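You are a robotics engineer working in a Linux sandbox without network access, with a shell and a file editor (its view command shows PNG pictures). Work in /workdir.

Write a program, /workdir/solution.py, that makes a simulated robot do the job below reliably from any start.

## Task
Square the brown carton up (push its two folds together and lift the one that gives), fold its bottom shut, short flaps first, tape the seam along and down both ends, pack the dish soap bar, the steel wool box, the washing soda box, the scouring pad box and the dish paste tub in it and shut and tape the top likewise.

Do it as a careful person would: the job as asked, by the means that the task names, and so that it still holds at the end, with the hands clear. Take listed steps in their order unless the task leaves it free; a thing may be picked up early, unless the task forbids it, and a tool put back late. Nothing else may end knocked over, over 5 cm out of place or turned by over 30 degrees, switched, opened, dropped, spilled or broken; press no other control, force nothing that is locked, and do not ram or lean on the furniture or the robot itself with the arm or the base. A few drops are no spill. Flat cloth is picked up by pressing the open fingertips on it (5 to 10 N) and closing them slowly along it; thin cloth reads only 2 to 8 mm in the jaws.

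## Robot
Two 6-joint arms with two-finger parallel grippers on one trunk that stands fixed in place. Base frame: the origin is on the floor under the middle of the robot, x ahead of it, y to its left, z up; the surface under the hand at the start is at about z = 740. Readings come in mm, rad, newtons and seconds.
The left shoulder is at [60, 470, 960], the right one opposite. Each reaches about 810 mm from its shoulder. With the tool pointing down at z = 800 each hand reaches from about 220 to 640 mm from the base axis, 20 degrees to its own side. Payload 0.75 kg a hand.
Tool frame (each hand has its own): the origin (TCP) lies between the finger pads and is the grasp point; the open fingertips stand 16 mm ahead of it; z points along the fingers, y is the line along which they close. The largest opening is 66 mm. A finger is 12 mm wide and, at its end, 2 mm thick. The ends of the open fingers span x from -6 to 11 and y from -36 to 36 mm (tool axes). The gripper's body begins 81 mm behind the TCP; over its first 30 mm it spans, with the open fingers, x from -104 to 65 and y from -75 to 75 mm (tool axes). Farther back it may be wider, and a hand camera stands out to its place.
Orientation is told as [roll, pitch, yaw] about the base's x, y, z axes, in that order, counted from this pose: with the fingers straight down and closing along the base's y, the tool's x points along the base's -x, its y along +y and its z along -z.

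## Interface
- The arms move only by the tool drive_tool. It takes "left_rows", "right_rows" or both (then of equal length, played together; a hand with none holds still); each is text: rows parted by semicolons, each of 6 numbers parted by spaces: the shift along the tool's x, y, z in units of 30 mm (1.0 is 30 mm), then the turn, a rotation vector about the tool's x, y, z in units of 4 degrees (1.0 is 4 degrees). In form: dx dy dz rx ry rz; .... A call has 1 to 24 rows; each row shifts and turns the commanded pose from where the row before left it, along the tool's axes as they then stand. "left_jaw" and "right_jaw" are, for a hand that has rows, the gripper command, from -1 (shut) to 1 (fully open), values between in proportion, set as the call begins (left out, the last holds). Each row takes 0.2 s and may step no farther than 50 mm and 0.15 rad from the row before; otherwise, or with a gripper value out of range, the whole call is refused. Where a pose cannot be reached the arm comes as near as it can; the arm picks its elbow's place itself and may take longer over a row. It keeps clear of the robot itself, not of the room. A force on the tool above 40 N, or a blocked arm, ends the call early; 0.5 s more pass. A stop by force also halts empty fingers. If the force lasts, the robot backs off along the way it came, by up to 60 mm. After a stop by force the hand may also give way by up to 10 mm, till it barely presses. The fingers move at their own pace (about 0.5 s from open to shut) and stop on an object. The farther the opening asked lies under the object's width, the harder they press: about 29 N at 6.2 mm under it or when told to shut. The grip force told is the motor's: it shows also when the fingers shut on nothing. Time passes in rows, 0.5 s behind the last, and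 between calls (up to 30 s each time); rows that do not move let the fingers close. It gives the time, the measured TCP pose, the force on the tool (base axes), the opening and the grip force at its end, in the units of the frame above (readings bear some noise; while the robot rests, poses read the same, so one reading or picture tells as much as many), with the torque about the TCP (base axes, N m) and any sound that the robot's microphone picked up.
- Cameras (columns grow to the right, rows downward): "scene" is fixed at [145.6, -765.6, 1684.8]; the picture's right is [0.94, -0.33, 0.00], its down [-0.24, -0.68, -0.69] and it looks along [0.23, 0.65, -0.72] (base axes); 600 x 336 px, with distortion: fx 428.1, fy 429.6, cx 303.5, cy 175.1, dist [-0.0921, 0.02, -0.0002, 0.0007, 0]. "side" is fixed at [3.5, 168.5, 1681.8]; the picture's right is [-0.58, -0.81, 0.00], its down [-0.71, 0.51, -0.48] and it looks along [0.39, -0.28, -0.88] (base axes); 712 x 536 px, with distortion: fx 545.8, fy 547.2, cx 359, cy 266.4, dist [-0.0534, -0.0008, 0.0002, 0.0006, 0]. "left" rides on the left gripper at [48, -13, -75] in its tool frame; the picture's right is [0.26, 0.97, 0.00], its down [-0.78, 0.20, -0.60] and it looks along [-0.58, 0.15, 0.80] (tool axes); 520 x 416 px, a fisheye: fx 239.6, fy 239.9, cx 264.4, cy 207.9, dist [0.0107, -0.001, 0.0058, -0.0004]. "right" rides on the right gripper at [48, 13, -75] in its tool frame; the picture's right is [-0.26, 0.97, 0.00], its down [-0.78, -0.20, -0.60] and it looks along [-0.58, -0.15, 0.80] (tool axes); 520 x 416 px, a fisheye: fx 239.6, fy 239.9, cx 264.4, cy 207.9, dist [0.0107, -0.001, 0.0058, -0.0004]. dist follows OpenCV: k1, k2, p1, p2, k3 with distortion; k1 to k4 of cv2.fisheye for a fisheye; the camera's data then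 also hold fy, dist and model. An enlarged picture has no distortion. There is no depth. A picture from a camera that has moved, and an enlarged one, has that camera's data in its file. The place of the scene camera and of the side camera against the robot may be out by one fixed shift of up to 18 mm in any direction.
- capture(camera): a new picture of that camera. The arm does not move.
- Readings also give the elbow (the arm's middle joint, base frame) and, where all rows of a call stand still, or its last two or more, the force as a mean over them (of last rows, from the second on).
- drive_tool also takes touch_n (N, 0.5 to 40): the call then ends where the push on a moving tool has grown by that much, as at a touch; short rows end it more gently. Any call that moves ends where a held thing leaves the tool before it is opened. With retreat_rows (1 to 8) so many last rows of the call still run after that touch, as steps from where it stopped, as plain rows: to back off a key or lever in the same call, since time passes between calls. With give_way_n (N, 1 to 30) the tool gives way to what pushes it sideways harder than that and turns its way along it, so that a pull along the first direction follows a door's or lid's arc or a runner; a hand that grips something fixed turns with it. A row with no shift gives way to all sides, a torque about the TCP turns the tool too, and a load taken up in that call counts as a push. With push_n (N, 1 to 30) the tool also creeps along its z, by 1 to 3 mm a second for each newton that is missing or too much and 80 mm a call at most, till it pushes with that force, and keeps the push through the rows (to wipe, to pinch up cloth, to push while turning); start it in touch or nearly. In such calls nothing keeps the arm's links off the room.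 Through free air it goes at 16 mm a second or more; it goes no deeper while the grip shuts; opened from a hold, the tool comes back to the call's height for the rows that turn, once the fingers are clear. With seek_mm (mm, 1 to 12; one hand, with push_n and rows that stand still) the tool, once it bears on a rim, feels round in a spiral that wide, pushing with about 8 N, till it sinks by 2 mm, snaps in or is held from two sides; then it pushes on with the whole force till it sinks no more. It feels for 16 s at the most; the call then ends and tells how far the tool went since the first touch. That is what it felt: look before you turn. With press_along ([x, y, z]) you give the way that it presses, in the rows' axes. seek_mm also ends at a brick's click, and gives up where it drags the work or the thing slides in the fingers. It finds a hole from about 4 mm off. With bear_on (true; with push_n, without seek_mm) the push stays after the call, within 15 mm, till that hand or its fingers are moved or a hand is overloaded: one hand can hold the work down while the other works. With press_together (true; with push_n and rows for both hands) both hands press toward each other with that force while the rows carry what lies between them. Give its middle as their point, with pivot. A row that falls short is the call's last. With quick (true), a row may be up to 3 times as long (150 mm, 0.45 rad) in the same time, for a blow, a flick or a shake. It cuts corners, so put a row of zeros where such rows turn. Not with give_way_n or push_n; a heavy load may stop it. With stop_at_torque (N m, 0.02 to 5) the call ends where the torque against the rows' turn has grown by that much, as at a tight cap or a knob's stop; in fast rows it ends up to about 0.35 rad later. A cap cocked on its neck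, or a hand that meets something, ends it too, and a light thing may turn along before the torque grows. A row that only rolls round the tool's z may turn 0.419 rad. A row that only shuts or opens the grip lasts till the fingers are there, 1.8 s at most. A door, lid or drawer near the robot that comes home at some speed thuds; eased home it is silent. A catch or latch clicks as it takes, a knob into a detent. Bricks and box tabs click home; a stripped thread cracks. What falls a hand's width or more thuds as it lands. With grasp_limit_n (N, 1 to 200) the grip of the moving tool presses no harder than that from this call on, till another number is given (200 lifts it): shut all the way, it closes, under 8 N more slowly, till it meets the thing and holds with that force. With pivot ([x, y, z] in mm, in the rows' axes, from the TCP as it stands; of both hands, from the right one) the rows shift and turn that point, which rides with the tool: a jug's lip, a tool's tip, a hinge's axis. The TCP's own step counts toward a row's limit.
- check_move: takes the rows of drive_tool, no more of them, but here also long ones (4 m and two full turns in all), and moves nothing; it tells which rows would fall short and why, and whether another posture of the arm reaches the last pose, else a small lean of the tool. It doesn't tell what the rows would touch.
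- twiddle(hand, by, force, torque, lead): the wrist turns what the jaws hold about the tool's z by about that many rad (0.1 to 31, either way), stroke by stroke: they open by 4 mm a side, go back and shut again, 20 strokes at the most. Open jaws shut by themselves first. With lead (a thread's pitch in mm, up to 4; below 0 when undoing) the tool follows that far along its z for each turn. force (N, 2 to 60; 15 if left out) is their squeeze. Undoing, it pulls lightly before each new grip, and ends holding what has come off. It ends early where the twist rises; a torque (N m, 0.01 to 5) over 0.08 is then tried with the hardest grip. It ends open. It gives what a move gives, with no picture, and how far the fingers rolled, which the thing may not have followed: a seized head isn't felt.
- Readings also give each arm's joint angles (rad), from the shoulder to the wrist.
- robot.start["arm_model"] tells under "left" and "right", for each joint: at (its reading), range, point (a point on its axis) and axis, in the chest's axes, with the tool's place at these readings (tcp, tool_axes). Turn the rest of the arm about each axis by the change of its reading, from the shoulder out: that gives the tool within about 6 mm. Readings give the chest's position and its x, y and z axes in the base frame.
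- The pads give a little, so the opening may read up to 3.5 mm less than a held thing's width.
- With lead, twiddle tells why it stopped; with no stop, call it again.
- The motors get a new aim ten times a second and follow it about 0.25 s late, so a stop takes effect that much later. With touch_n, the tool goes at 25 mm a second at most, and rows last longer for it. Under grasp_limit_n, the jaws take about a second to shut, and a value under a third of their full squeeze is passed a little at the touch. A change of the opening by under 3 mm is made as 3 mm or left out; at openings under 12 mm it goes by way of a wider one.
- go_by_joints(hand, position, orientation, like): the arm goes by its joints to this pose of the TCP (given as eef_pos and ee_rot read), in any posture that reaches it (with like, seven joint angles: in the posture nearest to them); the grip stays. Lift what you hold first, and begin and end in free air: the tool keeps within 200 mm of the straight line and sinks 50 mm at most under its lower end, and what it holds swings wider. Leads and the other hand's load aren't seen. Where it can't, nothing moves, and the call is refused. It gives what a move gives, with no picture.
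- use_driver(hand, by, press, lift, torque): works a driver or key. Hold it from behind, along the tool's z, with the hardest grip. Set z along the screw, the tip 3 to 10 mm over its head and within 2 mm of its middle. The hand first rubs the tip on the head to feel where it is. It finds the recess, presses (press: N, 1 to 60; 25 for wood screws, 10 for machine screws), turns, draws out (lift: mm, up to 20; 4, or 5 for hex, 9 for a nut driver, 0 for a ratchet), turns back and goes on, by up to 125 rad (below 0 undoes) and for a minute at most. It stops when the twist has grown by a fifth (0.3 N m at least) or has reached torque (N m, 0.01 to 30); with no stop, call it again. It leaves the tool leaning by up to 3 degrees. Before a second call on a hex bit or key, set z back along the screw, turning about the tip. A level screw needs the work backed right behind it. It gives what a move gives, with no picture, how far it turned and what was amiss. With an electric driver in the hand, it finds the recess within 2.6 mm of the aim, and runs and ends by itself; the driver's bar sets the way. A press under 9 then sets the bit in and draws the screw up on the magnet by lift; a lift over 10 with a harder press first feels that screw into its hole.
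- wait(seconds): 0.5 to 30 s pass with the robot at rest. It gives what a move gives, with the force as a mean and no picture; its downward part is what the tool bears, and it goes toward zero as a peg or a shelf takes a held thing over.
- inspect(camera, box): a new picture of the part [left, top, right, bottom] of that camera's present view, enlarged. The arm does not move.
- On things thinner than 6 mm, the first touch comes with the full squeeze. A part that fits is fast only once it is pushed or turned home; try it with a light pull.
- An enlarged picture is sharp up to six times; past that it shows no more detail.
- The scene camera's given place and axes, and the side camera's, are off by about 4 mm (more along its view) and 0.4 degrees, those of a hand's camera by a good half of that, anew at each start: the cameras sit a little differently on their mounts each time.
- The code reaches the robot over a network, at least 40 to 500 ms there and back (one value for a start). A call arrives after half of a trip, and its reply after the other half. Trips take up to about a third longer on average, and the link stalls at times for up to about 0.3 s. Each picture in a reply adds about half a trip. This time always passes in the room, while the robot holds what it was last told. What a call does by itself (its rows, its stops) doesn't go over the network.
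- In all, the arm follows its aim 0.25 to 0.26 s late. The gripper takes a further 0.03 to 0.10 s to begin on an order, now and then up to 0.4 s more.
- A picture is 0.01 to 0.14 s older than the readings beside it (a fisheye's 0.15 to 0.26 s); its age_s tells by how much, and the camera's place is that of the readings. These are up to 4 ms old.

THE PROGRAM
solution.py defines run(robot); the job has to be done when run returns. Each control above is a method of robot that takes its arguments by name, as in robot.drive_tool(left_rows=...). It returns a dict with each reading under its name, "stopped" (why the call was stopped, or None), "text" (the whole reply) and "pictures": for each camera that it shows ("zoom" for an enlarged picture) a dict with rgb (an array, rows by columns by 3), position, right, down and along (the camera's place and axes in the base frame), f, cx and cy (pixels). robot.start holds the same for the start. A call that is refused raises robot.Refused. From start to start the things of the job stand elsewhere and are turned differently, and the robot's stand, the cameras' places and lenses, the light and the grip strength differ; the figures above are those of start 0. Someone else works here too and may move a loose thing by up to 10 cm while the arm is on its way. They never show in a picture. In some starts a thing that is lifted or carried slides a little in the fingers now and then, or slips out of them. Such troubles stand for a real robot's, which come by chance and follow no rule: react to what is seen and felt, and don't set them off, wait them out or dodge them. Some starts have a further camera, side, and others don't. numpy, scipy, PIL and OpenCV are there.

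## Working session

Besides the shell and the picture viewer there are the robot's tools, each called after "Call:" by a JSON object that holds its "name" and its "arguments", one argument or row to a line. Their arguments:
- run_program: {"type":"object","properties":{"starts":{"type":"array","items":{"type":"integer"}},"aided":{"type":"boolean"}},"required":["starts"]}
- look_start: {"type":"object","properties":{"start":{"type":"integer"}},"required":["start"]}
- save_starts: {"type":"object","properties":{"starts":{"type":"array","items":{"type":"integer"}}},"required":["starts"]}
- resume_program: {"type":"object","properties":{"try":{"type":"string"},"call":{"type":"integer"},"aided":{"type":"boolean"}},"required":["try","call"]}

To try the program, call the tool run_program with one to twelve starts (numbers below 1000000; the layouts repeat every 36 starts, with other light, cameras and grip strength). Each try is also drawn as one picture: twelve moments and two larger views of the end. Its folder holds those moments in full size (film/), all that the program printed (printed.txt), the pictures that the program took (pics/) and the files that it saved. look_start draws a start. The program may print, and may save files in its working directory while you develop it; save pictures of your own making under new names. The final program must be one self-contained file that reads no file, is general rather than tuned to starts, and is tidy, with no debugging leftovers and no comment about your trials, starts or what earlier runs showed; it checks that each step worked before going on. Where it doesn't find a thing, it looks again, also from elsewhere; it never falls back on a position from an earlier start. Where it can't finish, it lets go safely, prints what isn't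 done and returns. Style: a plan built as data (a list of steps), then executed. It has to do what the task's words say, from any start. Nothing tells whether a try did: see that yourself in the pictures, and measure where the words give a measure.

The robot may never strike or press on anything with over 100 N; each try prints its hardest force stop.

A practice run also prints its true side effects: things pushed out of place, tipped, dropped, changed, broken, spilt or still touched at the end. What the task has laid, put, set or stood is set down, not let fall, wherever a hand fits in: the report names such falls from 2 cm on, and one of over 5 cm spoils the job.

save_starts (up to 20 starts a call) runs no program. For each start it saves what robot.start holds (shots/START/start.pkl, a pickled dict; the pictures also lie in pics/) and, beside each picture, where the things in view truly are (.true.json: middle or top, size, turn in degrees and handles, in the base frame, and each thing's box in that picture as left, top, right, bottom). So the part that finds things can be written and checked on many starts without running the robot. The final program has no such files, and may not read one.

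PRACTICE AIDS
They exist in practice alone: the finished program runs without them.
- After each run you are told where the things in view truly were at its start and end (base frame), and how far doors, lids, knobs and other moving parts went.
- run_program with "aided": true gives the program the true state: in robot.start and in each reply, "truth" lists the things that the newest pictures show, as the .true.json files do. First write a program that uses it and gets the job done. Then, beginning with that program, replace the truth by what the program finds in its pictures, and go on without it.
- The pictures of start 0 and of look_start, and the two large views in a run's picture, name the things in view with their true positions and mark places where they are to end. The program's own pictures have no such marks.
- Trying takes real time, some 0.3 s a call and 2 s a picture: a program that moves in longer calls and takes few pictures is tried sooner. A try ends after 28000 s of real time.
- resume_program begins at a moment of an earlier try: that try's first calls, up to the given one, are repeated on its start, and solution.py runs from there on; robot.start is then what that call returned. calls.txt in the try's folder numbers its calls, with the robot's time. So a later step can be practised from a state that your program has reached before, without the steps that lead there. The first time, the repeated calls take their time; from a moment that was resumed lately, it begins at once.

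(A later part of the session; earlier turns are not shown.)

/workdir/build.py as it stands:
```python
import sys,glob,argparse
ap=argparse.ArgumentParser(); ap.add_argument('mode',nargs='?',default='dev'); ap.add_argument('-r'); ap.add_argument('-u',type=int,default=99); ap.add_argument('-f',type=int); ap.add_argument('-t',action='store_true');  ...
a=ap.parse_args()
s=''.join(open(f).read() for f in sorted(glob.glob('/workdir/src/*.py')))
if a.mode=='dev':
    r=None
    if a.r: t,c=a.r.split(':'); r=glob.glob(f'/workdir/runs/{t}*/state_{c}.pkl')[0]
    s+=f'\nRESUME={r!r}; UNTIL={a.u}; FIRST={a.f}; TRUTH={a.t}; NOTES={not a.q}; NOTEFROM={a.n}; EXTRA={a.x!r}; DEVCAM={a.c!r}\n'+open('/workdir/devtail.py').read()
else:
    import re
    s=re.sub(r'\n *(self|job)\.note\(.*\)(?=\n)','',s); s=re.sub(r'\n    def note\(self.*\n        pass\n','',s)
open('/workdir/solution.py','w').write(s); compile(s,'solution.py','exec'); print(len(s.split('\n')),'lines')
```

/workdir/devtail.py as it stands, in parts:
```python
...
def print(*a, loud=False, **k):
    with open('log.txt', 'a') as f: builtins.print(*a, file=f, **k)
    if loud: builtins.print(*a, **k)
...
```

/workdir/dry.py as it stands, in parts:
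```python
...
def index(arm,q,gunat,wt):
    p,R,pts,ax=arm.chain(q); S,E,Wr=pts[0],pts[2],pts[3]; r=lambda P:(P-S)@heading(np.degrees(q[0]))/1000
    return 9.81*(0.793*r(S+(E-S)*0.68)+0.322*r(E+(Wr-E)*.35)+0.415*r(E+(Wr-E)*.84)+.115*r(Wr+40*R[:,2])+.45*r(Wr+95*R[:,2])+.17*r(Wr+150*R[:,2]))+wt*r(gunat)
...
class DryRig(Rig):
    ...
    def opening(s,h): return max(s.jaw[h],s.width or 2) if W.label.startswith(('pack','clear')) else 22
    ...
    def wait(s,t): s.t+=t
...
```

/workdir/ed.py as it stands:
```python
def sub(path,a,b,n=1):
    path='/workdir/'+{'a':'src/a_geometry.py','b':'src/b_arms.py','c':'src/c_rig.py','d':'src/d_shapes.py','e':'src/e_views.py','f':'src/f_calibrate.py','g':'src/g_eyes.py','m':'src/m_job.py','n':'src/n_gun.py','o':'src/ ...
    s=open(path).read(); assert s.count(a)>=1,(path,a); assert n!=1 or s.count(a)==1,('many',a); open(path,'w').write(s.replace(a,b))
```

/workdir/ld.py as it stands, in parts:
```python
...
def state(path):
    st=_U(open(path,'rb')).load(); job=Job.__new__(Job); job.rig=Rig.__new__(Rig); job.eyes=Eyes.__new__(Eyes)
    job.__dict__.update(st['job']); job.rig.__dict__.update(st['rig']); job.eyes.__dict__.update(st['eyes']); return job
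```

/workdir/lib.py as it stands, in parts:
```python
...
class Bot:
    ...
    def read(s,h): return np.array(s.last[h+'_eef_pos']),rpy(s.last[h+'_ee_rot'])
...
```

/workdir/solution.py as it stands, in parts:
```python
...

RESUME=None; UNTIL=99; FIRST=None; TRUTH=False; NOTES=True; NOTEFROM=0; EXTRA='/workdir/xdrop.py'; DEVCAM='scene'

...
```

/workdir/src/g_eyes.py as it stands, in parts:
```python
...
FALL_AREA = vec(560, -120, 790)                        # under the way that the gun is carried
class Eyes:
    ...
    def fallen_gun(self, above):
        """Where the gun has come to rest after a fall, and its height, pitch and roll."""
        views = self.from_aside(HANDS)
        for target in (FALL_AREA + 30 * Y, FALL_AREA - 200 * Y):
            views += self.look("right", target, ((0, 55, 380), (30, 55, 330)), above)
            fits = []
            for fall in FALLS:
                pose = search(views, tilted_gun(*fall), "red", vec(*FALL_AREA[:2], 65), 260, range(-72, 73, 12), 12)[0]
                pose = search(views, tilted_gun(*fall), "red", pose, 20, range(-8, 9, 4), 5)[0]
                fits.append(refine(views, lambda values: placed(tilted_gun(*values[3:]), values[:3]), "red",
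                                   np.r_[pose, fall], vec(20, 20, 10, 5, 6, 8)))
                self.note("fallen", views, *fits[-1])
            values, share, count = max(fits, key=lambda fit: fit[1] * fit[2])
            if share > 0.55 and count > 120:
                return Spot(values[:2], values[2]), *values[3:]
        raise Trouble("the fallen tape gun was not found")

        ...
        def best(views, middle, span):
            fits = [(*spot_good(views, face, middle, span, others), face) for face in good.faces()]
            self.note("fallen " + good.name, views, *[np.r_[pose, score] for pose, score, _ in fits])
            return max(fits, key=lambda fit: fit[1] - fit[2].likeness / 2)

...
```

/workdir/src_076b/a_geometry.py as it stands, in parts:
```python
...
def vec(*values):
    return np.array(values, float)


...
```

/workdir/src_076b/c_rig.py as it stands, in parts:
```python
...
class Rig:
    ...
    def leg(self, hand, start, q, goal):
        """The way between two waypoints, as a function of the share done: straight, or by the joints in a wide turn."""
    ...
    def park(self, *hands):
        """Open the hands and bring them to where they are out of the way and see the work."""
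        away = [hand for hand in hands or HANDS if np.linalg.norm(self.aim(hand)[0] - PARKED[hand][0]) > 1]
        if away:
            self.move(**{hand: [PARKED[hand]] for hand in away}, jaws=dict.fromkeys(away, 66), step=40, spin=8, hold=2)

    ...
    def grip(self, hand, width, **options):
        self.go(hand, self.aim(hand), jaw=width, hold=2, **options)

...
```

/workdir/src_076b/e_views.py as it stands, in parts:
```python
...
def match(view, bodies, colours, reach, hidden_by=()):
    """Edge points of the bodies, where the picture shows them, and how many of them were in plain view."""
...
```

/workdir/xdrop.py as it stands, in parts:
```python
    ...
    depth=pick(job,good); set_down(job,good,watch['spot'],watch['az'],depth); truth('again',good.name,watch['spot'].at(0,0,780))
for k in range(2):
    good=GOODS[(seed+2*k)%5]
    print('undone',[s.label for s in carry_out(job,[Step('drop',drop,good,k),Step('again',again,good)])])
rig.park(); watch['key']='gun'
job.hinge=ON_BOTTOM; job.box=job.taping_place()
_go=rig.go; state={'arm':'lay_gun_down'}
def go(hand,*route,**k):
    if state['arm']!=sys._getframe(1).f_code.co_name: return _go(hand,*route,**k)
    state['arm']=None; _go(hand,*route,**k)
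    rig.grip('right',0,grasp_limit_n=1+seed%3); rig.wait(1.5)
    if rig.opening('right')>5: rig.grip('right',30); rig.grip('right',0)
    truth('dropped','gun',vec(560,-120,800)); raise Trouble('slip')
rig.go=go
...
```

Call:
{"name": "run_program", "arguments": {
  "starts": [3,20,26,30,0,9,16],
  "aided": true
}}

```text
start 3: the program ran to its end; ended at 511 s after 226 calls; force stops 0; side effects: ct wool was dropped, not set down; ct soda was dropped, not set down; steel wool box was let fall 6 cm into its place; washing soda box was let fall 8 cm into its place; picture: runs/078_start3/film.png
truly, at the start (base frame, mm): brown carton middle [441.0, 70.0, 742.0], turned -90.0 degrees; dish soap bar middle [347.0, -230.0, 755.0], turned -94.0 degrees; brown carton inside top [396.0, 70.0, 813.0], turned -90.0 degrees; steel wool box middle [425.0, -255.0, 760.0], turned -92.0 degrees; washing soda box middle [506.0, -255.0, 758.0], turned -89.0 degrees; scouring pad box middle [596.0, -247.0, 759.0], turned 72.0 degrees; dish paste tub middle [713.0, -333.0, 759.0], turned 21.0 degrees; brown carton left bottom flap middle [359.0, 100.0, 748.0], turned to 0.0 degrees (shut 90.0, open 0.0); brown carton front bottom flap middle [355.0, 70.0, 742.0], turned to 0.0 degrees (shut 90.0, open 0.0); brown carton left wall middle [441.0, 100.0, 748.0], turned to 2.0 degrees (shut 90.0, open 0.0); brown carton back bottom flap middle [355.0, -70.0, 751.0], turned to 0.0 degrees (shut 90.0, open 0.0); brown carton left top flap middle [523.0, 100.0, 748.0], turned to 0.0 degrees (shut 90.0, open 0.0); brown carton back wall middle [441.0, -70.0, 751.0], turned to 178.0 degrees (shut 90.0, open 0.0); brown carton front top flap middle [527.0, 70.0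, 742.0], turned to 0.0 degrees (shut 90.0, open 0.0); brown carton right bottom flap middle [359.0, -100.0, 744.0], turned to -0.0 degrees (shut 90.0, open 0.0); brown carton right wall middle [441.0, -100.0, 744.0], turned to 2.0 degrees (shut 90.0, open 0.0)
truly, at the end (base frame, mm): brown carton middle [441.0, 70.0, 742.0], turned -90.0 degrees; dish soap bar middle [346.0, -230.0, 755.0], turned -96.0 degrees; brown carton inside top [396.0, 70.0, 813.0], turned -90.0 degrees; steel wool box middle [395.0, -246.0, 760.0], turned -96.0 degrees; washing soda box middle [507.0, -257.0, 758.0], turned -89.0 degrees; scouring pad box middle [625.0, -335.0, 759.0], turned 33.0 degrees; dish paste tub middle [713.0, -333.0, 759.0], turned 21.0 degrees; brown carton right bottom flap middle [359.0, -100.0, 744.0], turned to -0.0 degrees (shut 90.0, open 0.0); brown carton back bottom flap middle [355.0, -70.0, 751.0], turned to 0.0 degrees (shut 90.0, open 0.0); brown carton right wall middle [441.0, -100.0, 744.0], turned to 2.0 degrees (shut 90.0, open 0.0); brown carton back wall middle [441.0, -70.0, 751.0], turned to 178.0 degrees (shut 90.0, open 0.0); brown carton left bottom flap middle [359.0, 100.0, 748.0], turned to 0.0 degrees (shut 90.0, open 0.0); folded blue t-shirt middle [461.0, -424.0, 770.0], turned -89.0 degrees; brown carton left wall middle [441.0, 100.0, 748.0], turned to 2.0 degrees (shut 90.0, open 0.0); brown carton right top flap middle [523.0, -100.0, 744.0], turned to -0.0 degrees (shut 90.0, open 0.0); brown carton front bottom flap middle [355.0, 70.0, 742.0], turned to 0.0 degrees (shut 90.0, open 0.0)
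truly, parts that move: brown carton left bottom flap turns from 90 (shut) to 0 (open) degrees: 0 at the start, 0 to 0 on the way, 0 at the end; brown carton front bottom flap turns from 90 (shut) to 0 (open) degrees: 0 at the start, 0 to 0 on the way, 0 at the end; brown carton left wall turns from 90 (shut) to 0 (open) degrees: 2 at the start, 2 to 2 on the way, 2 at the end; brown carton back bottom flap turns from 90 (shut) to 0 (open) degrees: 0 at the start, 0 to 0 on the way, 0 at the end; brown carton left top flap turns from 90 (shut) to 0 (open) degrees: 0 at the start, 0 to 0.4 on the way, 0.4 at the end; brown carton back wall turns from 90 (shut) to 0 (open) degrees: 178 at the start, 178 to 178 on the way, 178 at the end; brown carton front top flap turns from 90 (shut) to 0 (open) degrees: 0 at the start, 0 to 0 on the way, -0 at the end; brown carton right bottom flap turns from 90 (shut) to 0 (open) degrees: -0 at the start, -0 to -0 on the way, -0 at the end
undone ['lay', 'show']

start 20: the program ran to its end; ended at 455 s after 244 calls; force stops 0; side effects: ct soap on the floor; ct paste was dropped, not set down; dish paste tub was let fall 6 cm into its place; picture: runs/078_start20/film.png
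truly, at the start (base frame, mm): brown carton middle [441.0, 70.0, 742.0], turned -90.0 degrees; dish soap bar middle [344.0, -255.0, 755.0], turned -88.0 degrees; brown carton inside top [396.0, 70.0, 813.0], turned -90.0 degrees; steel wool box middle [425.0, -255.0, 760.0], turned -92.0 degrees; washing soda box middle [506.0, -255.0, 758.0], turned -89.0 degrees; scouring pad box middle [587.0, -255.0, 759.0], turned -91.0 degrees; dish paste tub middle [650.0, -343.0, 759.0], turned -104.0 degrees; brown carton left wall middle [441.0, 100.0, 748.0], turned to 2.0 degrees (shut 90.0, open 0.0); brown carton left bottom flap middle [359.0, 100.0, 748.0], turned to 0.0 degrees (shut 90.0, open 0.0); folded blue t-shirt middle [461.0, -424.0, 770.0], turned -89.0 degrees; brown carton front bottom flap middle [355.0, 70.0, 742.0], turned to 0.0 degrees (shut 90.0, open 0.0); folded cream t-shirt middle [467.0, -419.0, 750.0], turned -91.0 degrees; brown carton left top flap middle [523.0, 100.0, 748.0], turned to 0.0 degrees (shut 90.0, open 0.0); brown carton front top flap middle [527.0, 70.0, 742.0], turned to 0.0 degrees (shut 90.0, open 0.0); brown carton back wall middle [441.0, -70.0, 751.0], turned to 178.0 degrees (shut 90.0, open 0.0); brown carton back bottom flap middle [355.0, -70.0, 751.0], turned to 0.0 degrees (shut 90.0, open 0.0)
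truly, at the end (base frame, mm): brown carton middle [442.0, 82.0, 742.0], turned -103.0 degrees; dish soap bar middle [175.0, -274.0, 15.0], turned -122.0 degrees; brown carton inside top [399.0, 92.0, 813.0], turned -103.0 degrees; steel wool box middle [318.0, -320.0, 760.0], turned -61.0 degrees; washing soda box middle [420.0, -333.0, 758.0], turned -23.0 degrees; scouring pad box middle [644.0, -425.0, 759.0], turned 167.0 degrees; dish paste tub middle [652.0, -344.0, 759.0], turned -104.0 degrees; red tape gun middle [367.0, -252.0, 769.0], turned -8.0 degrees; brown carton right bottom flap middle [324.0, -65.0, 744.0], turned to 0.3 degrees (shut 90.0, open 0.0); brown carton right wall middle [405.0, -84.0, 744.0], turned to 2.0 degrees (shut 90.0, open 0.0); brown carton left bottom flap middle [369.0, 130.0, 748.0], turned to 0.0 degrees (shut 90.0, open 0.0); brown carton back wall middle [411.0, -54.0, 751.0], turned to 178.0 degrees (shut 90.0, open 0.0); brown carton back bottom flap middle [327.0, -35.0, 751.0], turned to 0.0 degrees (shut 90.0, open 0.0); brown carton right top flap middle [485.0, -102.0, 744.0], turned to 0.0 degrees (shut 90.0, open 0.0); brown carton front bottom flap middle [358.0, 101.0, 742.0], turned to 0.0 degrees (shut 90.0, open 0.0); brown carton left wall middle [449.0, 111.0, 748.0], turned to 2.0 degrees (shut 90.0, open 0.0)
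truly, parts that move: brown carton left wall turns from 90 (shut) to 0 (open) degrees: 2 at the start, 2 to 2 on the way, 2 at the end; brown carton left bottom flap turns from 90 (shut) to 0 (open) degrees: 0 at the start, 0 to 0 on the way, 0 at the end; brown carton front bottom flap turns from 90 (shut) to 0 (open) degrees: 0 at the start, 0 to 0 on the way, 0 at the end; brown carton left top flap turns from 90 (shut) to 0 (open) degrees: 0 at the start, 0 to 0 on the way, 0 at the end; brown carton front top flap turns from 90 (shut) to 0 (open) degrees: 0 at the start, 0 to 0 on the way, 0 at the end; brown carton back wall turns from 90 (shut) to 0 (open) degrees: 178 at the start, 178 to 178 on the way, 178 at the end; brown carton back bottom flap turns from 90 (shut) to 0 (open) degrees: 0 at the start, 0 to 0 on the way, 0 at the end; brown carton right bottom flap turns from 90 (shut) to 0 (open) degrees: -0 at the start, -0 to 0.3 on the way, 0.3 at the end
undone ['lay', 'show']

start 26: the program ran to its end; ended at 572 s after 284 calls; force stops 0; side effects: ct pads was dropped, not set down; scouring pad box was let fall 5 cm into its place; picture: runs/078_start26/film.png
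truly, at the start (base frame, mm): brown carton middle [391.0, 120.0, 742.0], turned -90.0 degrees; dish soap bar middle [294.0, -205.0, 755.0], turned -88.0 degrees; brown carton inside top [346.0, 120.0, 813.0], turned -90.0 degrees; steel wool box middle [375.0, -205.0, 760.0], turned -92.0 degrees; washing soda box middle [456.0, -205.0, 758.0], turned -89.0 degrees; scouring pad box middle [537.0, -205.0, 759.0], turned -91.0 degrees; dish paste tub middle [656.0, -283.0, 759.0], turned -178.0 degrees; brown carton left bottom flap middle [309.0, 150.0, 748.0], turned to 0.0 degrees (shut 90.0, open 0.0); brown carton front bottom flap middle [305.0, 120.0, 742.0], turned to 0.0 degrees (shut 90.0, open 0.0); brown carton right bottom flap middle [309.0, -50.0, 744.0], turned to -0.0 degrees (shut 90.0, open 0.0); brown carton back bottom flap middle [305.0, -20.0, 751.0], turned to 0.0 degrees (shut 90.0, open 0.0); brown carton right wall middle [391.0, -50.0, 744.0], turned to 2.0 degrees (shut 90.0, open 0.0); brown carton left wall middle [391.0, 150.0, 748.0], turned to 2.0 degrees (shut 90.0, open 0.0); brown carton back wall middle [391.0, -20.0, 751.0], turned to 178.0 degrees (shut 90.0, open 0.0); brown carton right top flap middle [473.0, -50.0, 744.0], turned to -0.0 degrees (shut 90.0, open 0.0); brown carton back top flap middle [477.0, -20.0, 751.0], turned to 0.0 degrees (shut 90.0, open 0.0)
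truly, at the end (base frame, mm): brown carton middle [391.0, 120.0, 742.0], turned -90.0 degrees; dish soap bar middle [291.0, -207.0, 755.0], turned -86.0 degrees; brown carton inside top [346.0, 120.0, 813.0], turned -90.0 degrees; steel wool box middle [375.0, -205.0, 760.0], turned -92.0 degrees; washing soda box middle [456.0, -205.0, 758.0], turned -89.0 degrees; scouring pad box middle [564.0, -292.0, 759.0], turned -179.0 degrees; dish paste tub middle [656.0, -283.0, 759.0], turned -178.0 degrees; folded blue t-shirt middle [411.0, -374.0, 770.0], turned -89.0 degrees; brown carton left bottom flap middle [309.0, 150.0, 748.0], turned to 0.0 degrees (shut 90.0, open 0.0); brown carton left wall middle [391.0, 150.0, 748.0], turned to 2.0 degrees (shut 90.0, open 0.0); folded cream t-shirt middle [417.0, -369.0, 750.0], turned -91.0 degrees; brown carton right bottom flap middle [309.0, -50.0, 744.0], turned to -0.0 degrees (shut 90.0, open 0.0); brown carton right wall middle [391.0, -50.0, 744.0], turned to 2.0 degrees (shut 90.0, open 0.0); brown carton front bottom flap middle [305.0, 120.0, 742.0], turned to 0.0 degrees (shut 90.0, open 0.0); brown carton back bottom flap middle [305.0, -20.0, 751.0], turned to 0.0 degrees (shut 90.0, open 0.0); brown carton left top flap middle [473.0, 150.0, 748.0], turned to 0.0 degrees (shut 90.0, open 0.0)
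truly, parts that move: brown carton left bottom flap turns from 90 (shut) to 0 (open) degrees: 0 at the start, 0 to 0 on the way, 0 at the end; brown carton front bottom flap turns from 90 (shut) to 0 (open) degrees: 0 at the start, 0 to 0 on the way, 0 at the end; brown carton right bottom flap turns from 90 (shut) to 0 (open) degrees: -0 at the start, -0 to -0 on the way, -0 at the end; brown carton back bottom flap turns from 90 (shut) to 0 (open) degrees: 0 at the start, 0 to 0 on the way, 0 at the end; brown carton right wall turns from 90 (shut) to 0 (open) degrees: 2 at the start, 2 to 2 on the way, 2 at the end; brown carton left wall turns from 90 (shut) to 0 (open) degrees: 2 at the start, 2 to 2 on the way, 2 at the end; brown carton back wall turns from 90 (shut) to 0 (open) degrees: 178 at the start, 178 to 178 on the way, 178 at the end; brown carton right top flap turns from 90 (shut) to 0 (open) degrees: -0 at the start, -0 to -0 on the way, -0 at the end
undone ['lay', 'show']

start 30: the program ran to its end; ended at 407 s after 197 calls; force stops 0; side effects: ct wool was dropped, not set down; ct soda was dropped, not set down; steel wool box was let fall 7 cm into its place; washing soda box was let fall 6 cm into its place; picture: runs/078_start30/film.png
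truly, at the start (base frame, mm): brown carton middle [391.0, 120.0, 742.0], turned -90.0 degrees; dish soap bar middle [294.0, -205.0, 755.0], turned -88.0 degrees; brown carton inside top [346.0, 120.0, 813.0], turned -90.0 degrees; steel wool box middle [623.0, -295.0, 760.0], turned -3.0 degrees; washing soda box middle [383.0, -213.0, 758.0], turned -13.0 degrees; scouring pad box middle [482.0, -204.0, 759.0], turned -92.0 degrees; dish paste tub middle [621.0, -195.0, 759.0], turned -90.0 degrees; brown carton left bottom flap middle [309.0, 150.0, 748.0], turned to 0.0 degrees (shut 90.0, open 0.0); brown carton left wall middle [391.0, 150.0, 748.0], turned to 2.0 degrees (shut 90.0, open 0.0); brown carton front bottom flap middle [305.0, 120.0, 742.0], turned to 0.0 degrees (shut 90.0, open 0.0); brown carton left top flap middle [473.0, 150.0, 748.0], turned to 0.0 degrees (shut 90.0, open 0.0); brown carton back bottom flap middle [305.0, -20.0, 751.0], turned to 0.0 degrees (shut 90.0, open 0.0); brown carton front top flap middle [477.0, 120.0, 742.0], turned to 0.0 degrees (shut 90.0, open 0.0); brown carton back wall middle [391.0, -20.0, 751.0], turned to 178.0 degrees (shut 90.0, open 0.0); brown carton right bottom flap middle [309.0, -50.0, 744.0], turned to -0.0 degrees (shut 90.0, open 0.0); folded blue t-shirt middle [411.0, -374.0, 770.0], turned -89.0 degrees
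truly, at the end (base frame, mm): brown carton middle [391.0, 120.0, 742.0], turned -90.0 degrees; dish soap bar middle [294.0, -205.0, 755.0], turned -88.0 degrees; brown carton inside top [346.0, 120.0, 813.0], turned -90.0 degrees; steel wool box middle [623.0, -292.0, 760.0], turned -1.0 degrees; washing soda box middle [385.0, -212.0, 758.0], turned -12.0 degrees; scouring pad box middle [482.0, -204.0, 759.0], turned -92.0 degrees; dish paste tub middle [621.0, -195.0, 759.0], turned -90.0 degrees; folded blue t-shirt middle [411.0, -374.0, 770.0], turned -89.0 degrees; brown carton left bottom flap middle [309.0, 150.0, 748.0], turned to 0.0 degrees (shut 90.0, open 0.0); brown carton left wall middle [391.0, 150.0, 748.0], turned to 2.0 degrees (shut 90.0, open 0.0); folded cream t-shirt middle [417.0, -369.0, 750.0], turned -91.0 degrees; brown carton right bottom flap middle [309.0, -50.0, 744.0], turned to -0.0 degrees (shut 90.0, open 0.0); brown carton front bottom flap middle [305.0, 120.0, 742.0], turned to 0.0 degrees (shut 90.0, open 0.0); brown carton right wall middle [391.0, -50.0, 744.0], turned to 2.0 degrees (shut 90.0, open 0.0); brown carton left top flap middle [473.0, 150.0, 748.0], turned to 0.0 degrees (shut 90.0, open 0.0); brown carton back bottom flap middle [305.0, -20.0, 751.0], turned to 0.0 degrees (shut 90.0, open 0.0)
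truly, parts that move: brown carton left bottom flap turns from 90 (shut) to 0 (open) degrees: 0 at the start, 0 to 0 on the way, 0 at the end; brown carton left wall turns from 90 (shut) to 0 (open) degrees: 2 at the start, 2 to 2 on the way, 2 at the end; brown carton front bottom flap turns from 90 (shut) to 0 (open) degrees: 0 at the start, 0 to 0 on the way, 0 at the end; brown carton left top flap turns from 90 (shut) to 0 (open) degrees: 0 at the start, 0 to 0 on the way, 0 at the end; brown carton back bottom flap turns from 90 (shut) to 0 (open) degrees: 0 at the start, 0 to 0 on the way, 0 at the end; brown carton front top flap turns from 90 (shut) to 0 (open) degrees: 0 at the start, 0 to 0 on the way, 0 at the end; brown carton back wall turns from 90 (shut) to 0 (open) degrees: 178 at the start, 178 to 178 on the way, 178 at the end; brown carton right bottom flap turns from 90 (shut) to 0 (open) degrees: -0 at the start, -0 to -0 on the way, -0 at the end
undone ['lay', 'show']

start 0: the program ran to its end; ended at 650 s after 318 calls; force stops 0; side effects: ct wool was dropped, not set down; ct soda was dropped, not set down; steel wool box was let fall 8 cm into its place; washing soda box was let fall 5 cm into its place; picture: runs/078_start0/film.png
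truly, at the start (base frame, mm): brown carton middle [344.0, 105.0, 742.0], turned -65.0 degrees; dish soap bar middle [293.0, -170.0, 755.0], turned -79.0 degrees; brown carton inside top [303.0, 86.0, 813.0], turned -65.0 degrees; steel wool box middle [377.0, -204.0, 760.0], turned -86.0 degrees; washing soda box middle [455.0, -193.0, 758.0], turned 77.0 degrees; scouring pad box middle [543.0, -201.0, 759.0], turned -87.0 degrees; dish paste tub middle [634.0, -155.0, 759.0], turned 177.0 degrees; brown carton left wall middle [331.0, 132.0, 748.0], turned to 2.0 degrees (shut 90.0, open 0.0); brown carton left top flap middle [406.0, 166.0, 748.0], turned to 0.0 degrees (shut 90.0, open 0.0); brown carton left bottom flap middle [256.0, 98.0, 748.0], turned to 0.0 degrees (shut 90.0, open 0.0); brown carton front top flap middle [422.0, 141.0, 742.0], turned to 0.0 degrees (shut 90.0, open 0.0); brown carton front bottom flap middle [265.0, 69.0, 742.0], turned to 0.0 degrees (shut 90.0, open 0.0); purple t-shirt middle [487.0, -605.0, 762.0], its own corners (two of the hem, then the upper outer ends) [[454.0, -625.0, 746.0], [435.0, -614.0, 742.0], [507.0, -658.0, 743.0], [416.0, -557.0, 741.0]], the middle of its top edge [530.0, -588.0, 744.0], 25% lying open; brown carton back wall middle [402.0, -22.0, 751.0], turned to 178.0 degrees (shut 90.0, open 0.0); brown carton back top flap middle [480.0, 13.0, 751.0], turned to 0.0 degrees (shut 90.0, open 0.0); brown carton back bottom flap middle [323.0, -58.0, 751.0], turned to 0.0 degrees (shut 90.0, open 0.0)
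truly, at the end (base frame, mm): brown carton middle [328.0, 114.0, 742.0], turned -66.0 degrees; dish soap bar middle [589.0, -383.0, 755.0], turned -170.0 degrees; brown carton inside top [287.0, 96.0, 813.0], turned -66.0 degrees; steel wool box middle [374.0, -205.0, 760.0], turned -86.0 degrees; washing soda box middle [457.0, -194.0, 758.0], turned 76.0 degrees; scouring pad box middle [572.0, -297.0, 759.0], turned 158.0 degrees; dish paste tub middle [629.0, -238.0, 759.0], turned 170.0 degrees; folded blue t-shirt middle [411.0, -374.0, 770.0], turned -89.0 degrees; brown carton left top flap middle [392.0, 175.0, 748.0], turned to 0.0 degrees (shut 90.0, open 0.0); brown carton right bottom flap middle [321.0, -74.0, 744.0], turned to -0.0 degrees (shut 90.0, open 0.0); brown carton left wall middle [316.0, 142.0, 748.0], turned to 2.0 degrees (shut 90.0, open 0.0); brown carton back bottom flap middle [305.0, -48.0, 751.0], turned to 0.0 degrees (shut 90.0, open 0.0); folded cream t-shirt middle [417.0, -369.0, 750.0], turned -91.0 degrees; brown carton front top flap middle [407.0, 149.0, 742.0], turned to 0.0 degrees (shut 90.0, open 0.0); brown carton right wall middle [397.0, -42.0, 744.0], turned to 2.0 degrees (shut 90.0, open 0.0); brown carton left bottom flap middle [241.0, 109.0, 748.0], turned to 0.0 degrees (shut 90.0, open 0.0)
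truly, parts that move: brown carton left wall turns from 90 (shut) to 0 (open) degrees: 2 at the start, 2 to 2 on the way, 2 at the end; brown carton left top flap turns from 90 (shut) to 0 (open) degrees: 0 at the start, 0 to 0 on the way, 0 at the end; brown carton left bottom flap turns from 90 (shut) to 0 (open) degrees: 0 at the start, 0 to 0 on the way, 0 at the end; brown carton front top flap turns from 90 (shut) to 0 (open) degrees: 0 at the start, 0 to 0 on the way, 0 at the end; brown carton front bottom flap turns from 90 (shut) to 0 (open) degrees: 0 at the start, 0 to 0 on the way, 0 at the end; brown carton back wall turns from 90 (shut) to 0 (open) degrees: 178 at the start, 178 to 178 on the way, 178 at the end; brown carton back top flap turns from 90 (shut) to 0 (open) degrees: 0 at the start, 0 to 0 on the way, 0 at the end; brown carton back bottom flap turns from 90 (shut) to 0 (open) degrees: 0 at the start, 0 to 0 on the way, 0 at the end
undone ['lay', 'show']

start 9: the program ran to its end; ended at 506 s after 279 calls; force stops 0; side effects: ct paste was dropped, not set down; dish paste tub was let fall 8 cm into its place; picture: runs/078_start9/film.png
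truly, at the start (base frame, mm): dish soap bar middle [300.0, -273.0, 755.0], turned -92.0 degrees; brown carton inside top [347.0, 30.0, 813.0], turned -97.0 degrees; steel wool box middle [392.0, -272.0, 760.0], turned -70.0 degrees; washing soda box middle [615.0, -294.0, 758.0], turned 95.0 degrees; scouring pad box middle [541.0, -250.0, 759.0], turned -98.0 degrees; dish paste tub middle [689.0, -299.0, 759.0], turned -2.0 degrees; brown carton left bottom flap middle [313.0, 65.0, 748.0], turned to 0.0 degrees (shut 90.0, open 0.0); brown carton left wall middle [395.0, 54.0, 748.0], turned to 2.0 degrees (shut 90.0, open 0.0); folded blue t-shirt middle [411.0, -474.0, 770.0], turned -89.0 degrees; brown carton front bottom flap middle [305.0, 36.0, 742.0], turned to 0.0 degrees (shut 90.0, open 0.0); folded cream t-shirt middle [417.0, -469.0, 750.0], turned -91.0 degrees; brown carton left top flap middle [477.0, 44.0, 748.0], turned to 0.0 degrees (shut 90.0, open 0.0); brown carton front top flap middle [477.0, 14.0, 742.0], turned to 0.0 degrees (shut 90.0, open 0.0); brown carton back bottom flap middle [287.0, -103.0, 751.0], turned to 0.0 degrees (shut 90.0, open 0.0); brown carton back wall middle [373.0, -114.0, 751.0], turned to 178.0 degrees (shut 90.0, open 0.0); brown carton right top flap middle [451.0, -155.0, 744.0], turned to -0.0 degrees (shut 90.0, open 0.0)
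truly, at the end (base frame, mm): brown carton middle [391.0, 25.0, 742.0], turned -97.0 degrees; dish soap bar middle [300.0, -273.0, 755.0], turned -92.0 degrees; brown carton inside top [347.0, 30.0, 813.0], turned -97.0 degrees; steel wool box middle [586.0, -446.0, 760.0], turned -176.0 degrees; washing soda box middle [628.0, -378.0, 758.0], turned 10.0 degrees; scouring pad box middle [515.0, -333.0, 759.0], turned 158.0 degrees; dish paste tub middle [662.0, -304.0, 759.0], turned -1.0 degrees; brown carton right wall middle [369.0, -144.0, 744.0], turned to 2.0 degrees (shut 90.0, open 0.0); brown carton back wall middle [373.0, -114.0, 751.0], turned to 178.0 degrees (shut 90.0, open 0.0); brown carton right bottom flap middle [287.0, -133.0, 744.0], turned to -0.0 degrees (shut 90.0, open 0.0); brown carton back bottom flap middle [287.0, -103.0, 751.0], turned to 0.0 degrees (shut 90.0, open 0.0); brown carton right top flap middle [451.0, -155.0, 744.0], turned to -0.0 degrees (shut 90.0, open 0.0); brown carton back top flap middle [459.0, -125.0, 751.0], turned to 0.0 degrees (shut 90.0, open 0.0); brown carton left bottom flap middle [313.0, 65.0, 748.0], turned to 0.0 degrees (shut 90.0, open 0.0); brown carton left wall middle [395.0, 54.0, 748.0], turned to 2.0 degrees (shut 90.0, open 0.0); folded blue t-shirt middle [411.0, -474.0, 770.0], turned -89.0 degrees
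truly, parts that move: brown carton left bottom flap turns from 90 (shut) to 0 (open) degrees: 0 at the start, 0 to 0 on the way, 0 at the end; brown carton left wall turns from 90 (shut) to 0 (open) degrees: 2 at the start, 2 to 2 on the way, 2 at the end; brown carton front bottom flap turns from 90 (shut) to 0 (open) degrees: 0 at the start, 0 to 0 on the way, 0 at the end; brown carton left top flap turns from 90 (shut) to 0 (open) degrees: 0 at the start, 0 to 0 on the way, 0 at the end; brown carton front top flap turns from 90 (shut) to 0 (open) degrees: 0 at the start, 0 to 0 on the way, 0 at the end; brown carton back bottom flap turns from 90 (shut) to 0 (open) degrees: 0 at the start, 0 to 0 on the way, 0 at the end; brown carton back wall turns from 90 (shut) to 0 (open) degrees: 178 at the start, 178 to 178 on the way, 178 at the end; brown carton right top flap turns from 90 (shut) to 0 (open) degrees: -0 at the start, -0 to -0 on the way, -0 at the end
undone ['lay', 'show']

start 16: the program ran to its end; ended at 647 s after 350 calls; force stops 0; side effects: ct soap was dropped, not set down; dish soap bar was let fall 8 cm into its place; picture: runs/078_start16/film.png
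truly, at the start (base frame, mm): brown carton middle [372.0, 138.0, 742.0], turned -76.0 degrees; dish soap bar middle [294.0, -199.0, 755.0], turned -95.0 degrees; brown carton inside top [329.0, 127.0, 813.0], turned -76.0 degrees; steel wool box middle [365.0, -161.0, 760.0], turned -89.0 degrees; washing soda box middle [458.0, -165.0, 758.0], turned -79.0 degrees; scouring pad box middle [614.0, -173.0, 759.0], turned -87.0 degrees; dish paste tub middle [629.0, -341.0, 759.0], turned -95.0 degrees; brown carton left bottom flap middle [285.0, 147.0, 748.0], turned to 0.0 degrees (shut 90.0, open 0.0); brown carton left wall middle [365.0, 167.0, 748.0], turned to 2.0 degrees (shut 90.0, open 0.0); brown carton front bottom flap middle [288.0, 117.0, 742.0], turned to 0.0 degrees (shut 90.0, open 0.0); brown carton back bottom flap middle [321.0, -19.0, 751.0], turned to 0.0 degrees (shut 90.0, open 0.0); brown carton back wall middle [405.0, 2.0, 751.0], turned to 178.0 degrees (shut 90.0, open 0.0); brown carton left top flap middle [445.0, 186.0, 748.0], turned to 0.0 degrees (shut 90.0, open 0.0); brown carton front top flap middle [456.0, 158.0, 742.0], turned to 0.0 degrees (shut 90.0, open 0.0); brown carton right wall middle [412.0, -28.0, 744.0], turned to 2.0 degrees (shut 90.0, open 0.0); purple t-shirt middle [487.0, -605.0, 762.0], its own corners (two of the hem, then the upper outer ends) [[454.0, -625.0, 746.0], [435.0, -614.0, 742.0], [507.0, -658.0, 743.0], [416.0, -557.0, 741.0]], the middle of its top edge [530.0, -588.0, 744.0], 25% lying open
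truly, at the end (base frame, mm): brown carton middle [367.0, 143.0, 742.0], turned -78.0 degrees; dish soap bar middle [298.0, -199.0, 755.0], turned -95.0 degrees; brown carton inside top [324.0, 134.0, 813.0], turned -78.0 degrees; steel wool box middle [565.0, -432.0, 760.0], turned 154.0 degrees; washing soda box middle [529.0, -226.0, 758.0], turned -112.0 degrees; scouring pad box middle [620.0, -255.0, 759.0], turned -174.0 degrees; dish paste tub middle [634.0, -341.0, 759.0], turned -84.0 degrees; brown carton left wall middle [361.0, 172.0, 748.0], turned to 2.0 degrees (shut 90.0, open 0.0); folded blue t-shirt middle [411.0, -374.0, 770.0], turned -89.0 degrees; brown carton left bottom flap middle [281.0, 156.0, 748.0], turned to 0.0 degrees (shut 90.0, open 0.0); brown carton left top flap middle [442.0, 189.0, 748.0], turned to 0.0 degrees (shut 90.0, open 0.0); brown carton right bottom flap middle [321.0, -40.0, 744.0], turned to -0.0 degrees (shut 90.0, open 0.0); folded cream t-shirt middle [417.0, -369.0, 750.0], turned -91.0 degrees; brown carton front bottom flap middle [283.0, 125.0, 742.0], turned to 0.0 degrees (shut 90.0, open 0.0); brown carton back bottom flap middle [311.0, -12.0, 751.0], turned to 0.0 degrees (shut 90.0, open 0.0); brown carton front top flap middle [452.0, 160.0, 742.0], turned to 0.0 degrees (shut 90.0, open 0.0)
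truly, parts that move: brown carton left bottom flap turns from 90 (shut) to 0 (open) degrees: 0 at the start, 0 to 0 on the way, 0 at the end; brown carton left wall turns from 90 (shut) to 0 (open) degrees: 2 at the start, 2 to 2 on the way, 2 at the end; brown carton front bottom flap turns from 90 (shut) to 0 (open) degrees: 0 at the start, 0 to 0 on the way, 0 at the end; brown carton back bottom flap turns from 90 (shut) to 0 (open) degrees: 0 at the start, 0 to 0 on the way, 0 at the end; brown carton back wall turns from 90 (shut) to 0 (open) degrees: 178 at the start, 178 to 178 on the way, 178 at the end; brown carton left top flap turns from 90 (shut) to 0 (open) degrees: 0 at the start, 0 to 0 on the way, 0 at the end; brown carton front top flap turns from 90 (shut) to 0 (open) degrees: 0 at the start, 0 to 0 on the way, 0 at the end; brown carton right wall turns from 90 (shut) to 0 (open) degrees: 2 at the start, 2 to 2 on the way, 2 at the end
undone ['lay', 'show']
```

```bash
cd /workdir; for s in 3 20 26 30 0 9 16; do echo "--- $s"; python3 - $s <<'EOF'
import sys,re
L=open(f'/workdir/runs/078_start{sys.argv[1]}/log.txt').read().split('\n'); best=[]
def flush():
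    global best
    if best:
        b=max(best,key=lambda x:x[1]*x[2]); print('    gunfit',[round(v) for v in b[0]],b[1],b[2]); best=[]
for l in L:
    m=re.match(r'\s+eyes #\d+ fallen: (\[.*\]) (\S+) (\S+)',l)
    if m:
        best.append((eval(m[1]),float(m[2]),int(m[3])))
        if len(best)==5: flush()
        continue
    if re.match('TRUE|Could|undone|  \[',l) and 'undone []' not in l and 'heard' not in l: print(re.sub(r'\.0\b','',l)[:130])
EOF
done
```

```text
--- 3
TRUE dropped0 [('steel wool box', [423, -258, 760], -92, 0)] 83
TRUE again [('steel wool box', [426, -254, 760], -92, 0)] 116
TRUE dropped1 [('washing soda box', [467, -263, 758], -67, 0)] 130
TRUE again [('washing soda box', [507, -257, 758], -89, 0)] 160
TRUE dropped [('red tape gun', [637, -48, 792], -55, 90)] 203
Could not lay: slip
    gunfit [474, 84, 139, 767, 4, -9] 0.38 183
    gunfit [474, 84, 139, 765, 4, -10] 0.38 243
Could not lay: the fallen tape gun was not found
    gunfit [474, 84, 139, 767, 4, -9] 0.38 183
    gunfit [474, 84, 139, 765, 4, -10] 0.38 245
Could not lay: the fallen tape gun was not found
undone ['lay', 'show']
--- 20
TRUE dropped0 [('dish paste tub', [608, -351, 759], -104, 0)] 86
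TRUE again [('dish paste tub', [652, -344, 759], -104, 0)] 116
TRUE dropped1 [('steel wool box', [408, -244, 760], -83, 0)] 131
TRUE again [('steel wool box', [426, -255, 760], -91, 0)] 163
TRUE dropped [('red tape gun', [573, -160, 769], -39, 0)] 208
Could not lay: slip
    gunfit [381, -62, 141, 769, -1, -2] 0.59 242
TRUE retrieving [('red tape gun', [367, -252, 769], -8, 0)] 221
    gunfit [397, -148, 103, 793, -12, -90] 0.32 67
    gunfit [398, -148, 103, 792, -12, -91] 0.26 88
Could not lay: the fallen tape gun was not found
    gunfit [397, -147, 102, 792, -11, -89] 0.31 62
    gunfit [401, -164, 104, 794, -22, -89] 0.3 103
Could not lay: the fallen tape gun was not found
undone ['lay', 'show']
--- 26
TRUE dropped0 [('scouring pad box', [541, -266, 765], 170, 90)] 80
TRUE toppled [('scouring pad box', [540, -270, 765], 171, 90)] 101
TRUE toppled [('scouring pad box', [550, -215, 765], 171, 90)] 122
TRUE toppled [('scouring pad box', [544, -250, 759], 167, 0)] 144
TRUE again [('scouring pad box', [564, -292, 759], -179, 0)] 175
TRUE dropped1 [('dish soap bar', [245, -200, 755], -62, 0)] 189
TRUE again [('dish soap bar', [291, -207, 755], -86, 0)] 219
TRUE dropped [('red tape gun', [704, 58, 767], -96, 176)] 261
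Could not lay: slip
    gunfit [438, -45, 101, 791, -16, -99] 0.32 129
    gunfit [443, -45, 101, 791, -16, -105] 0.31 173
Could not lay: the fallen tape gun was not found
    gunfit [436, -47, 102, 792, -18, -98] 0.34 135
    gunfit [442, -45, 101, 790, -16, -104] 0.33 181
Could not lay: the fallen tape gun was not found
undone ['lay', 'show']
--- 30
TRUE dropped0 [('steel wool box', [583, -306, 760], -1, 0)] 63
TRUE again [('steel wool box', [623, -292, 760], -1, 0)] 98
TRUE dropped1 [('washing soda box', [384, -199, 758], 4, 0)] 113
TRUE again [('washing soda box', [385, -212, 758], -12, 0)] 144
TRUE dropped [('red tape gun', [662, 53, 789], -115, 90)] 174
Could not lay: slip
    gunfit [313, -78, 125, 796, -23, -92] 0.22 52
    gunfit [315, -73, 124, 797, -23, -94] 0.22 59
Could not lay: the fallen tape gun was not found
    gunfit [313, -73, 124, 796, -22, -90] 0.2 45
    gunfit [372, -36, 92, 769, 0, 0] 0.14 55
Could not lay: the fallen tape gun was not found
undone ['lay', 'show']
--- 0
TRUE dropped0 [('steel wool box', [372, -206, 760], -86, 0)] 128
TRUE again [('steel wool box', [377, -202, 760], -88, 0)] 155
TRUE dropped1 [('washing soda box', [431, -192, 762], 94, 90)] 170
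TRUE toppled [('washing soda box', [489, -189, 762], 94, 90)] 191
TRUE toppled [('washing soda box', [459, -191, 758], 93, 0)] 213
TRUE again [('washing soda box', [457, -194, 758], 76, 0)] 243
TRUE dropped [('red tape gun', [559, 37, 789], -70, 90)] 295
Could not lay: slip
    gunfit [467, -87, 87, 791, -25, -92] 0.31 128
    gunfit [467, -27, 81, 770, 0, 19] 0.28 170
Could not lay: the fallen tape gun was not found
    gunfit [467, -87, 87, 791, -25, -92] 0.31 126
    gunfit [467, -28, 81, 770, 0, 20] 0.3 177
Could not lay: the fallen tape gun was not found
undone ['lay', 'show']
--- 9
TRUE dropped0 [('dish paste tub', [628, -313, 759], -2, 0)] 141
TRUE again [('dish paste tub', [662, -304, 759], -1, 0)] 173
TRUE dropped1 [('steel wool box', [559, -411, 760], -164, 0)] 188
TRUE again [('steel wool box', [586, -446, 760], -176, 0)] 220
TRUE dropped [('red tape gun', [692, -30, 767], -100, 176)] 256
Could not lay: slip
    gunfit [686, 151, 103, 794, -23, -83] 0.3 106
    gunfit [683, 120, 86, 793, -10, -76] 0.29 135
Could not lay: the fallen tape gun was not found
    gunfit [686, 101, 70, 778, 12, 1] 0.32 111
    gunfit [686, 102, 70, 779, 12, 0] 0.31 132
Could not lay: the fallen tape gun was not found
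undone ['lay', 'show']
--- 16
TRUE dropped0 [('dish soap bar', [290, -198, 755], -93, 0)] 159
TRUE again [('dish soap bar', [298, -199, 755], -95, 0)] 190
TRUE dropped1 [('dish paste tub', [592, -348, 759], -85, 0)] 203
TRUE again [('dish paste tub', [634, -341, 759], -84, 0)] 277
TRUE dropped [('red tape gun', [626, 61, 789], -100, 90)] 327
Could not lay: slip
    gunfit [547, -74, 81, 792, -21, -93] 0.22 96
    gunfit [560, -79, 77, 793, -18, -60] 0.26 177
Could not lay: the fallen tape gun was not found
    gunfit [520, -75, 90, 794, -19, -94] 0.22 94
    gunfit [560, -79, 78, 794, -18, -60] 0.27 176
Could not lay: the fallen tape gun was not found
undone ['lay', 'show']<stdin>:13: SyntaxWarning: invalid escape sequence '\['
<stdin>:13: SyntaxWarning: invalid escape sequence '\['
<stdin>:13: SyntaxWarning: invalid escape sequence '\['
<stdin>:13: SyntaxWarning: invalid escape sequence '\['
<stdin>:13: SyntaxWarning: invalid escape sequence '\['
<stdin>:13: SyntaxWarning: invalid escape sequence '\['
<stdin>:13: SyntaxWarning: invalid escape sequence '\['
```

```bash
cd /workdir && python3 - <<'EOF'
from ed import sub
sub('g','''            if share > 0.55 and count > 120:''','''            if share > 0.63 and count > 140 and 5 < values[2] < 125:''')
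sub('g','''vec(*FALL_AREA[:2], 65), 260, range(-72, 73, 12), 12)''','''vec(*FALL_AREA[:2], 65), 260, range(-60, 61, 12), 12)''')
sub('g','''"the fallen tape gun was not found"''','''"the fallen tape gun was not found lying so that it can be taken"''')
s=open('xdrop.py').read()
a=s.index('for k in range(2):'); b=s.index("rig.park(); watch['key']='gun'")
s=s[:a]+s[b:]
s=s.replace('''    state['arm']=None; _go(hand,*route,**k)
    rig.grip('right',0,grasp_limit_n=1+seed%3); rig.wait(1.5)
    if rig.opening('right')>5: rig.grip('right',30); rig.grip('right',0)
''','''    state['arm']=None; how=seed%3; print('TRUE how',how)
    if how==0:
        _go(hand,*route,**k); rig.grip('right',40)
    else:
        _go(hand,route[0],**k); mid=rig.leg('right',route[0],rig.arms['right'].aim_q,route[1])(.45 if how==1 else .8)
        _go(hand,mid,**k)
        with suppress(Trouble): _go(hand,route[1],jaw=30,**k)
    rig.grip('right',0)
''')
open('xdrop.py','w').write(s)
EOF
python3 build.py -x /workdir/xdrop.py -c scene; sed -n 554,557p runs/076_start1395/calls.txt; sed -n 204,209p runs/076_start1395/log.txt | cut -c1-200
```

```text
2296 lines
554 1168.5 s drive_tool
555 1171.3 s drive_tool
556 1176.2 s drive_tool
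557 1176.5 s inspect
  [552] heard: snap
#553 roll 215 -20: l[412.5  20.  842.7] d[ 0.3  1.7 -2.1] F[-1.  2. 15.] w0 r[ 537.5 -163.3 1044.5] d[ 0.4 -3.8  1.9] F[ 2. -0. -8.] w24 Kb=90 Fb=90 Kt=90 Ft=90 Lt=90 Rt=90 box[346.   15.5 792. ] 136
      rigid[219.7  -2.2 -18.4] lean 20 F[ 1.4  1.3 -8.4] M[-0.1 -8.5  9. ] w235
== 24 tape the top done at call 555 t=1171
  [556] stopped in row 17 (right hand): the held thing left the tool; the commanded pose is now the measured one
TROUBLE in 25 lay the tape gun down after the top : a move was stopped: stopped in row 17 (right hand): the held thing left the tool; the commanded pose is now the measured one call 556 t=1176
```

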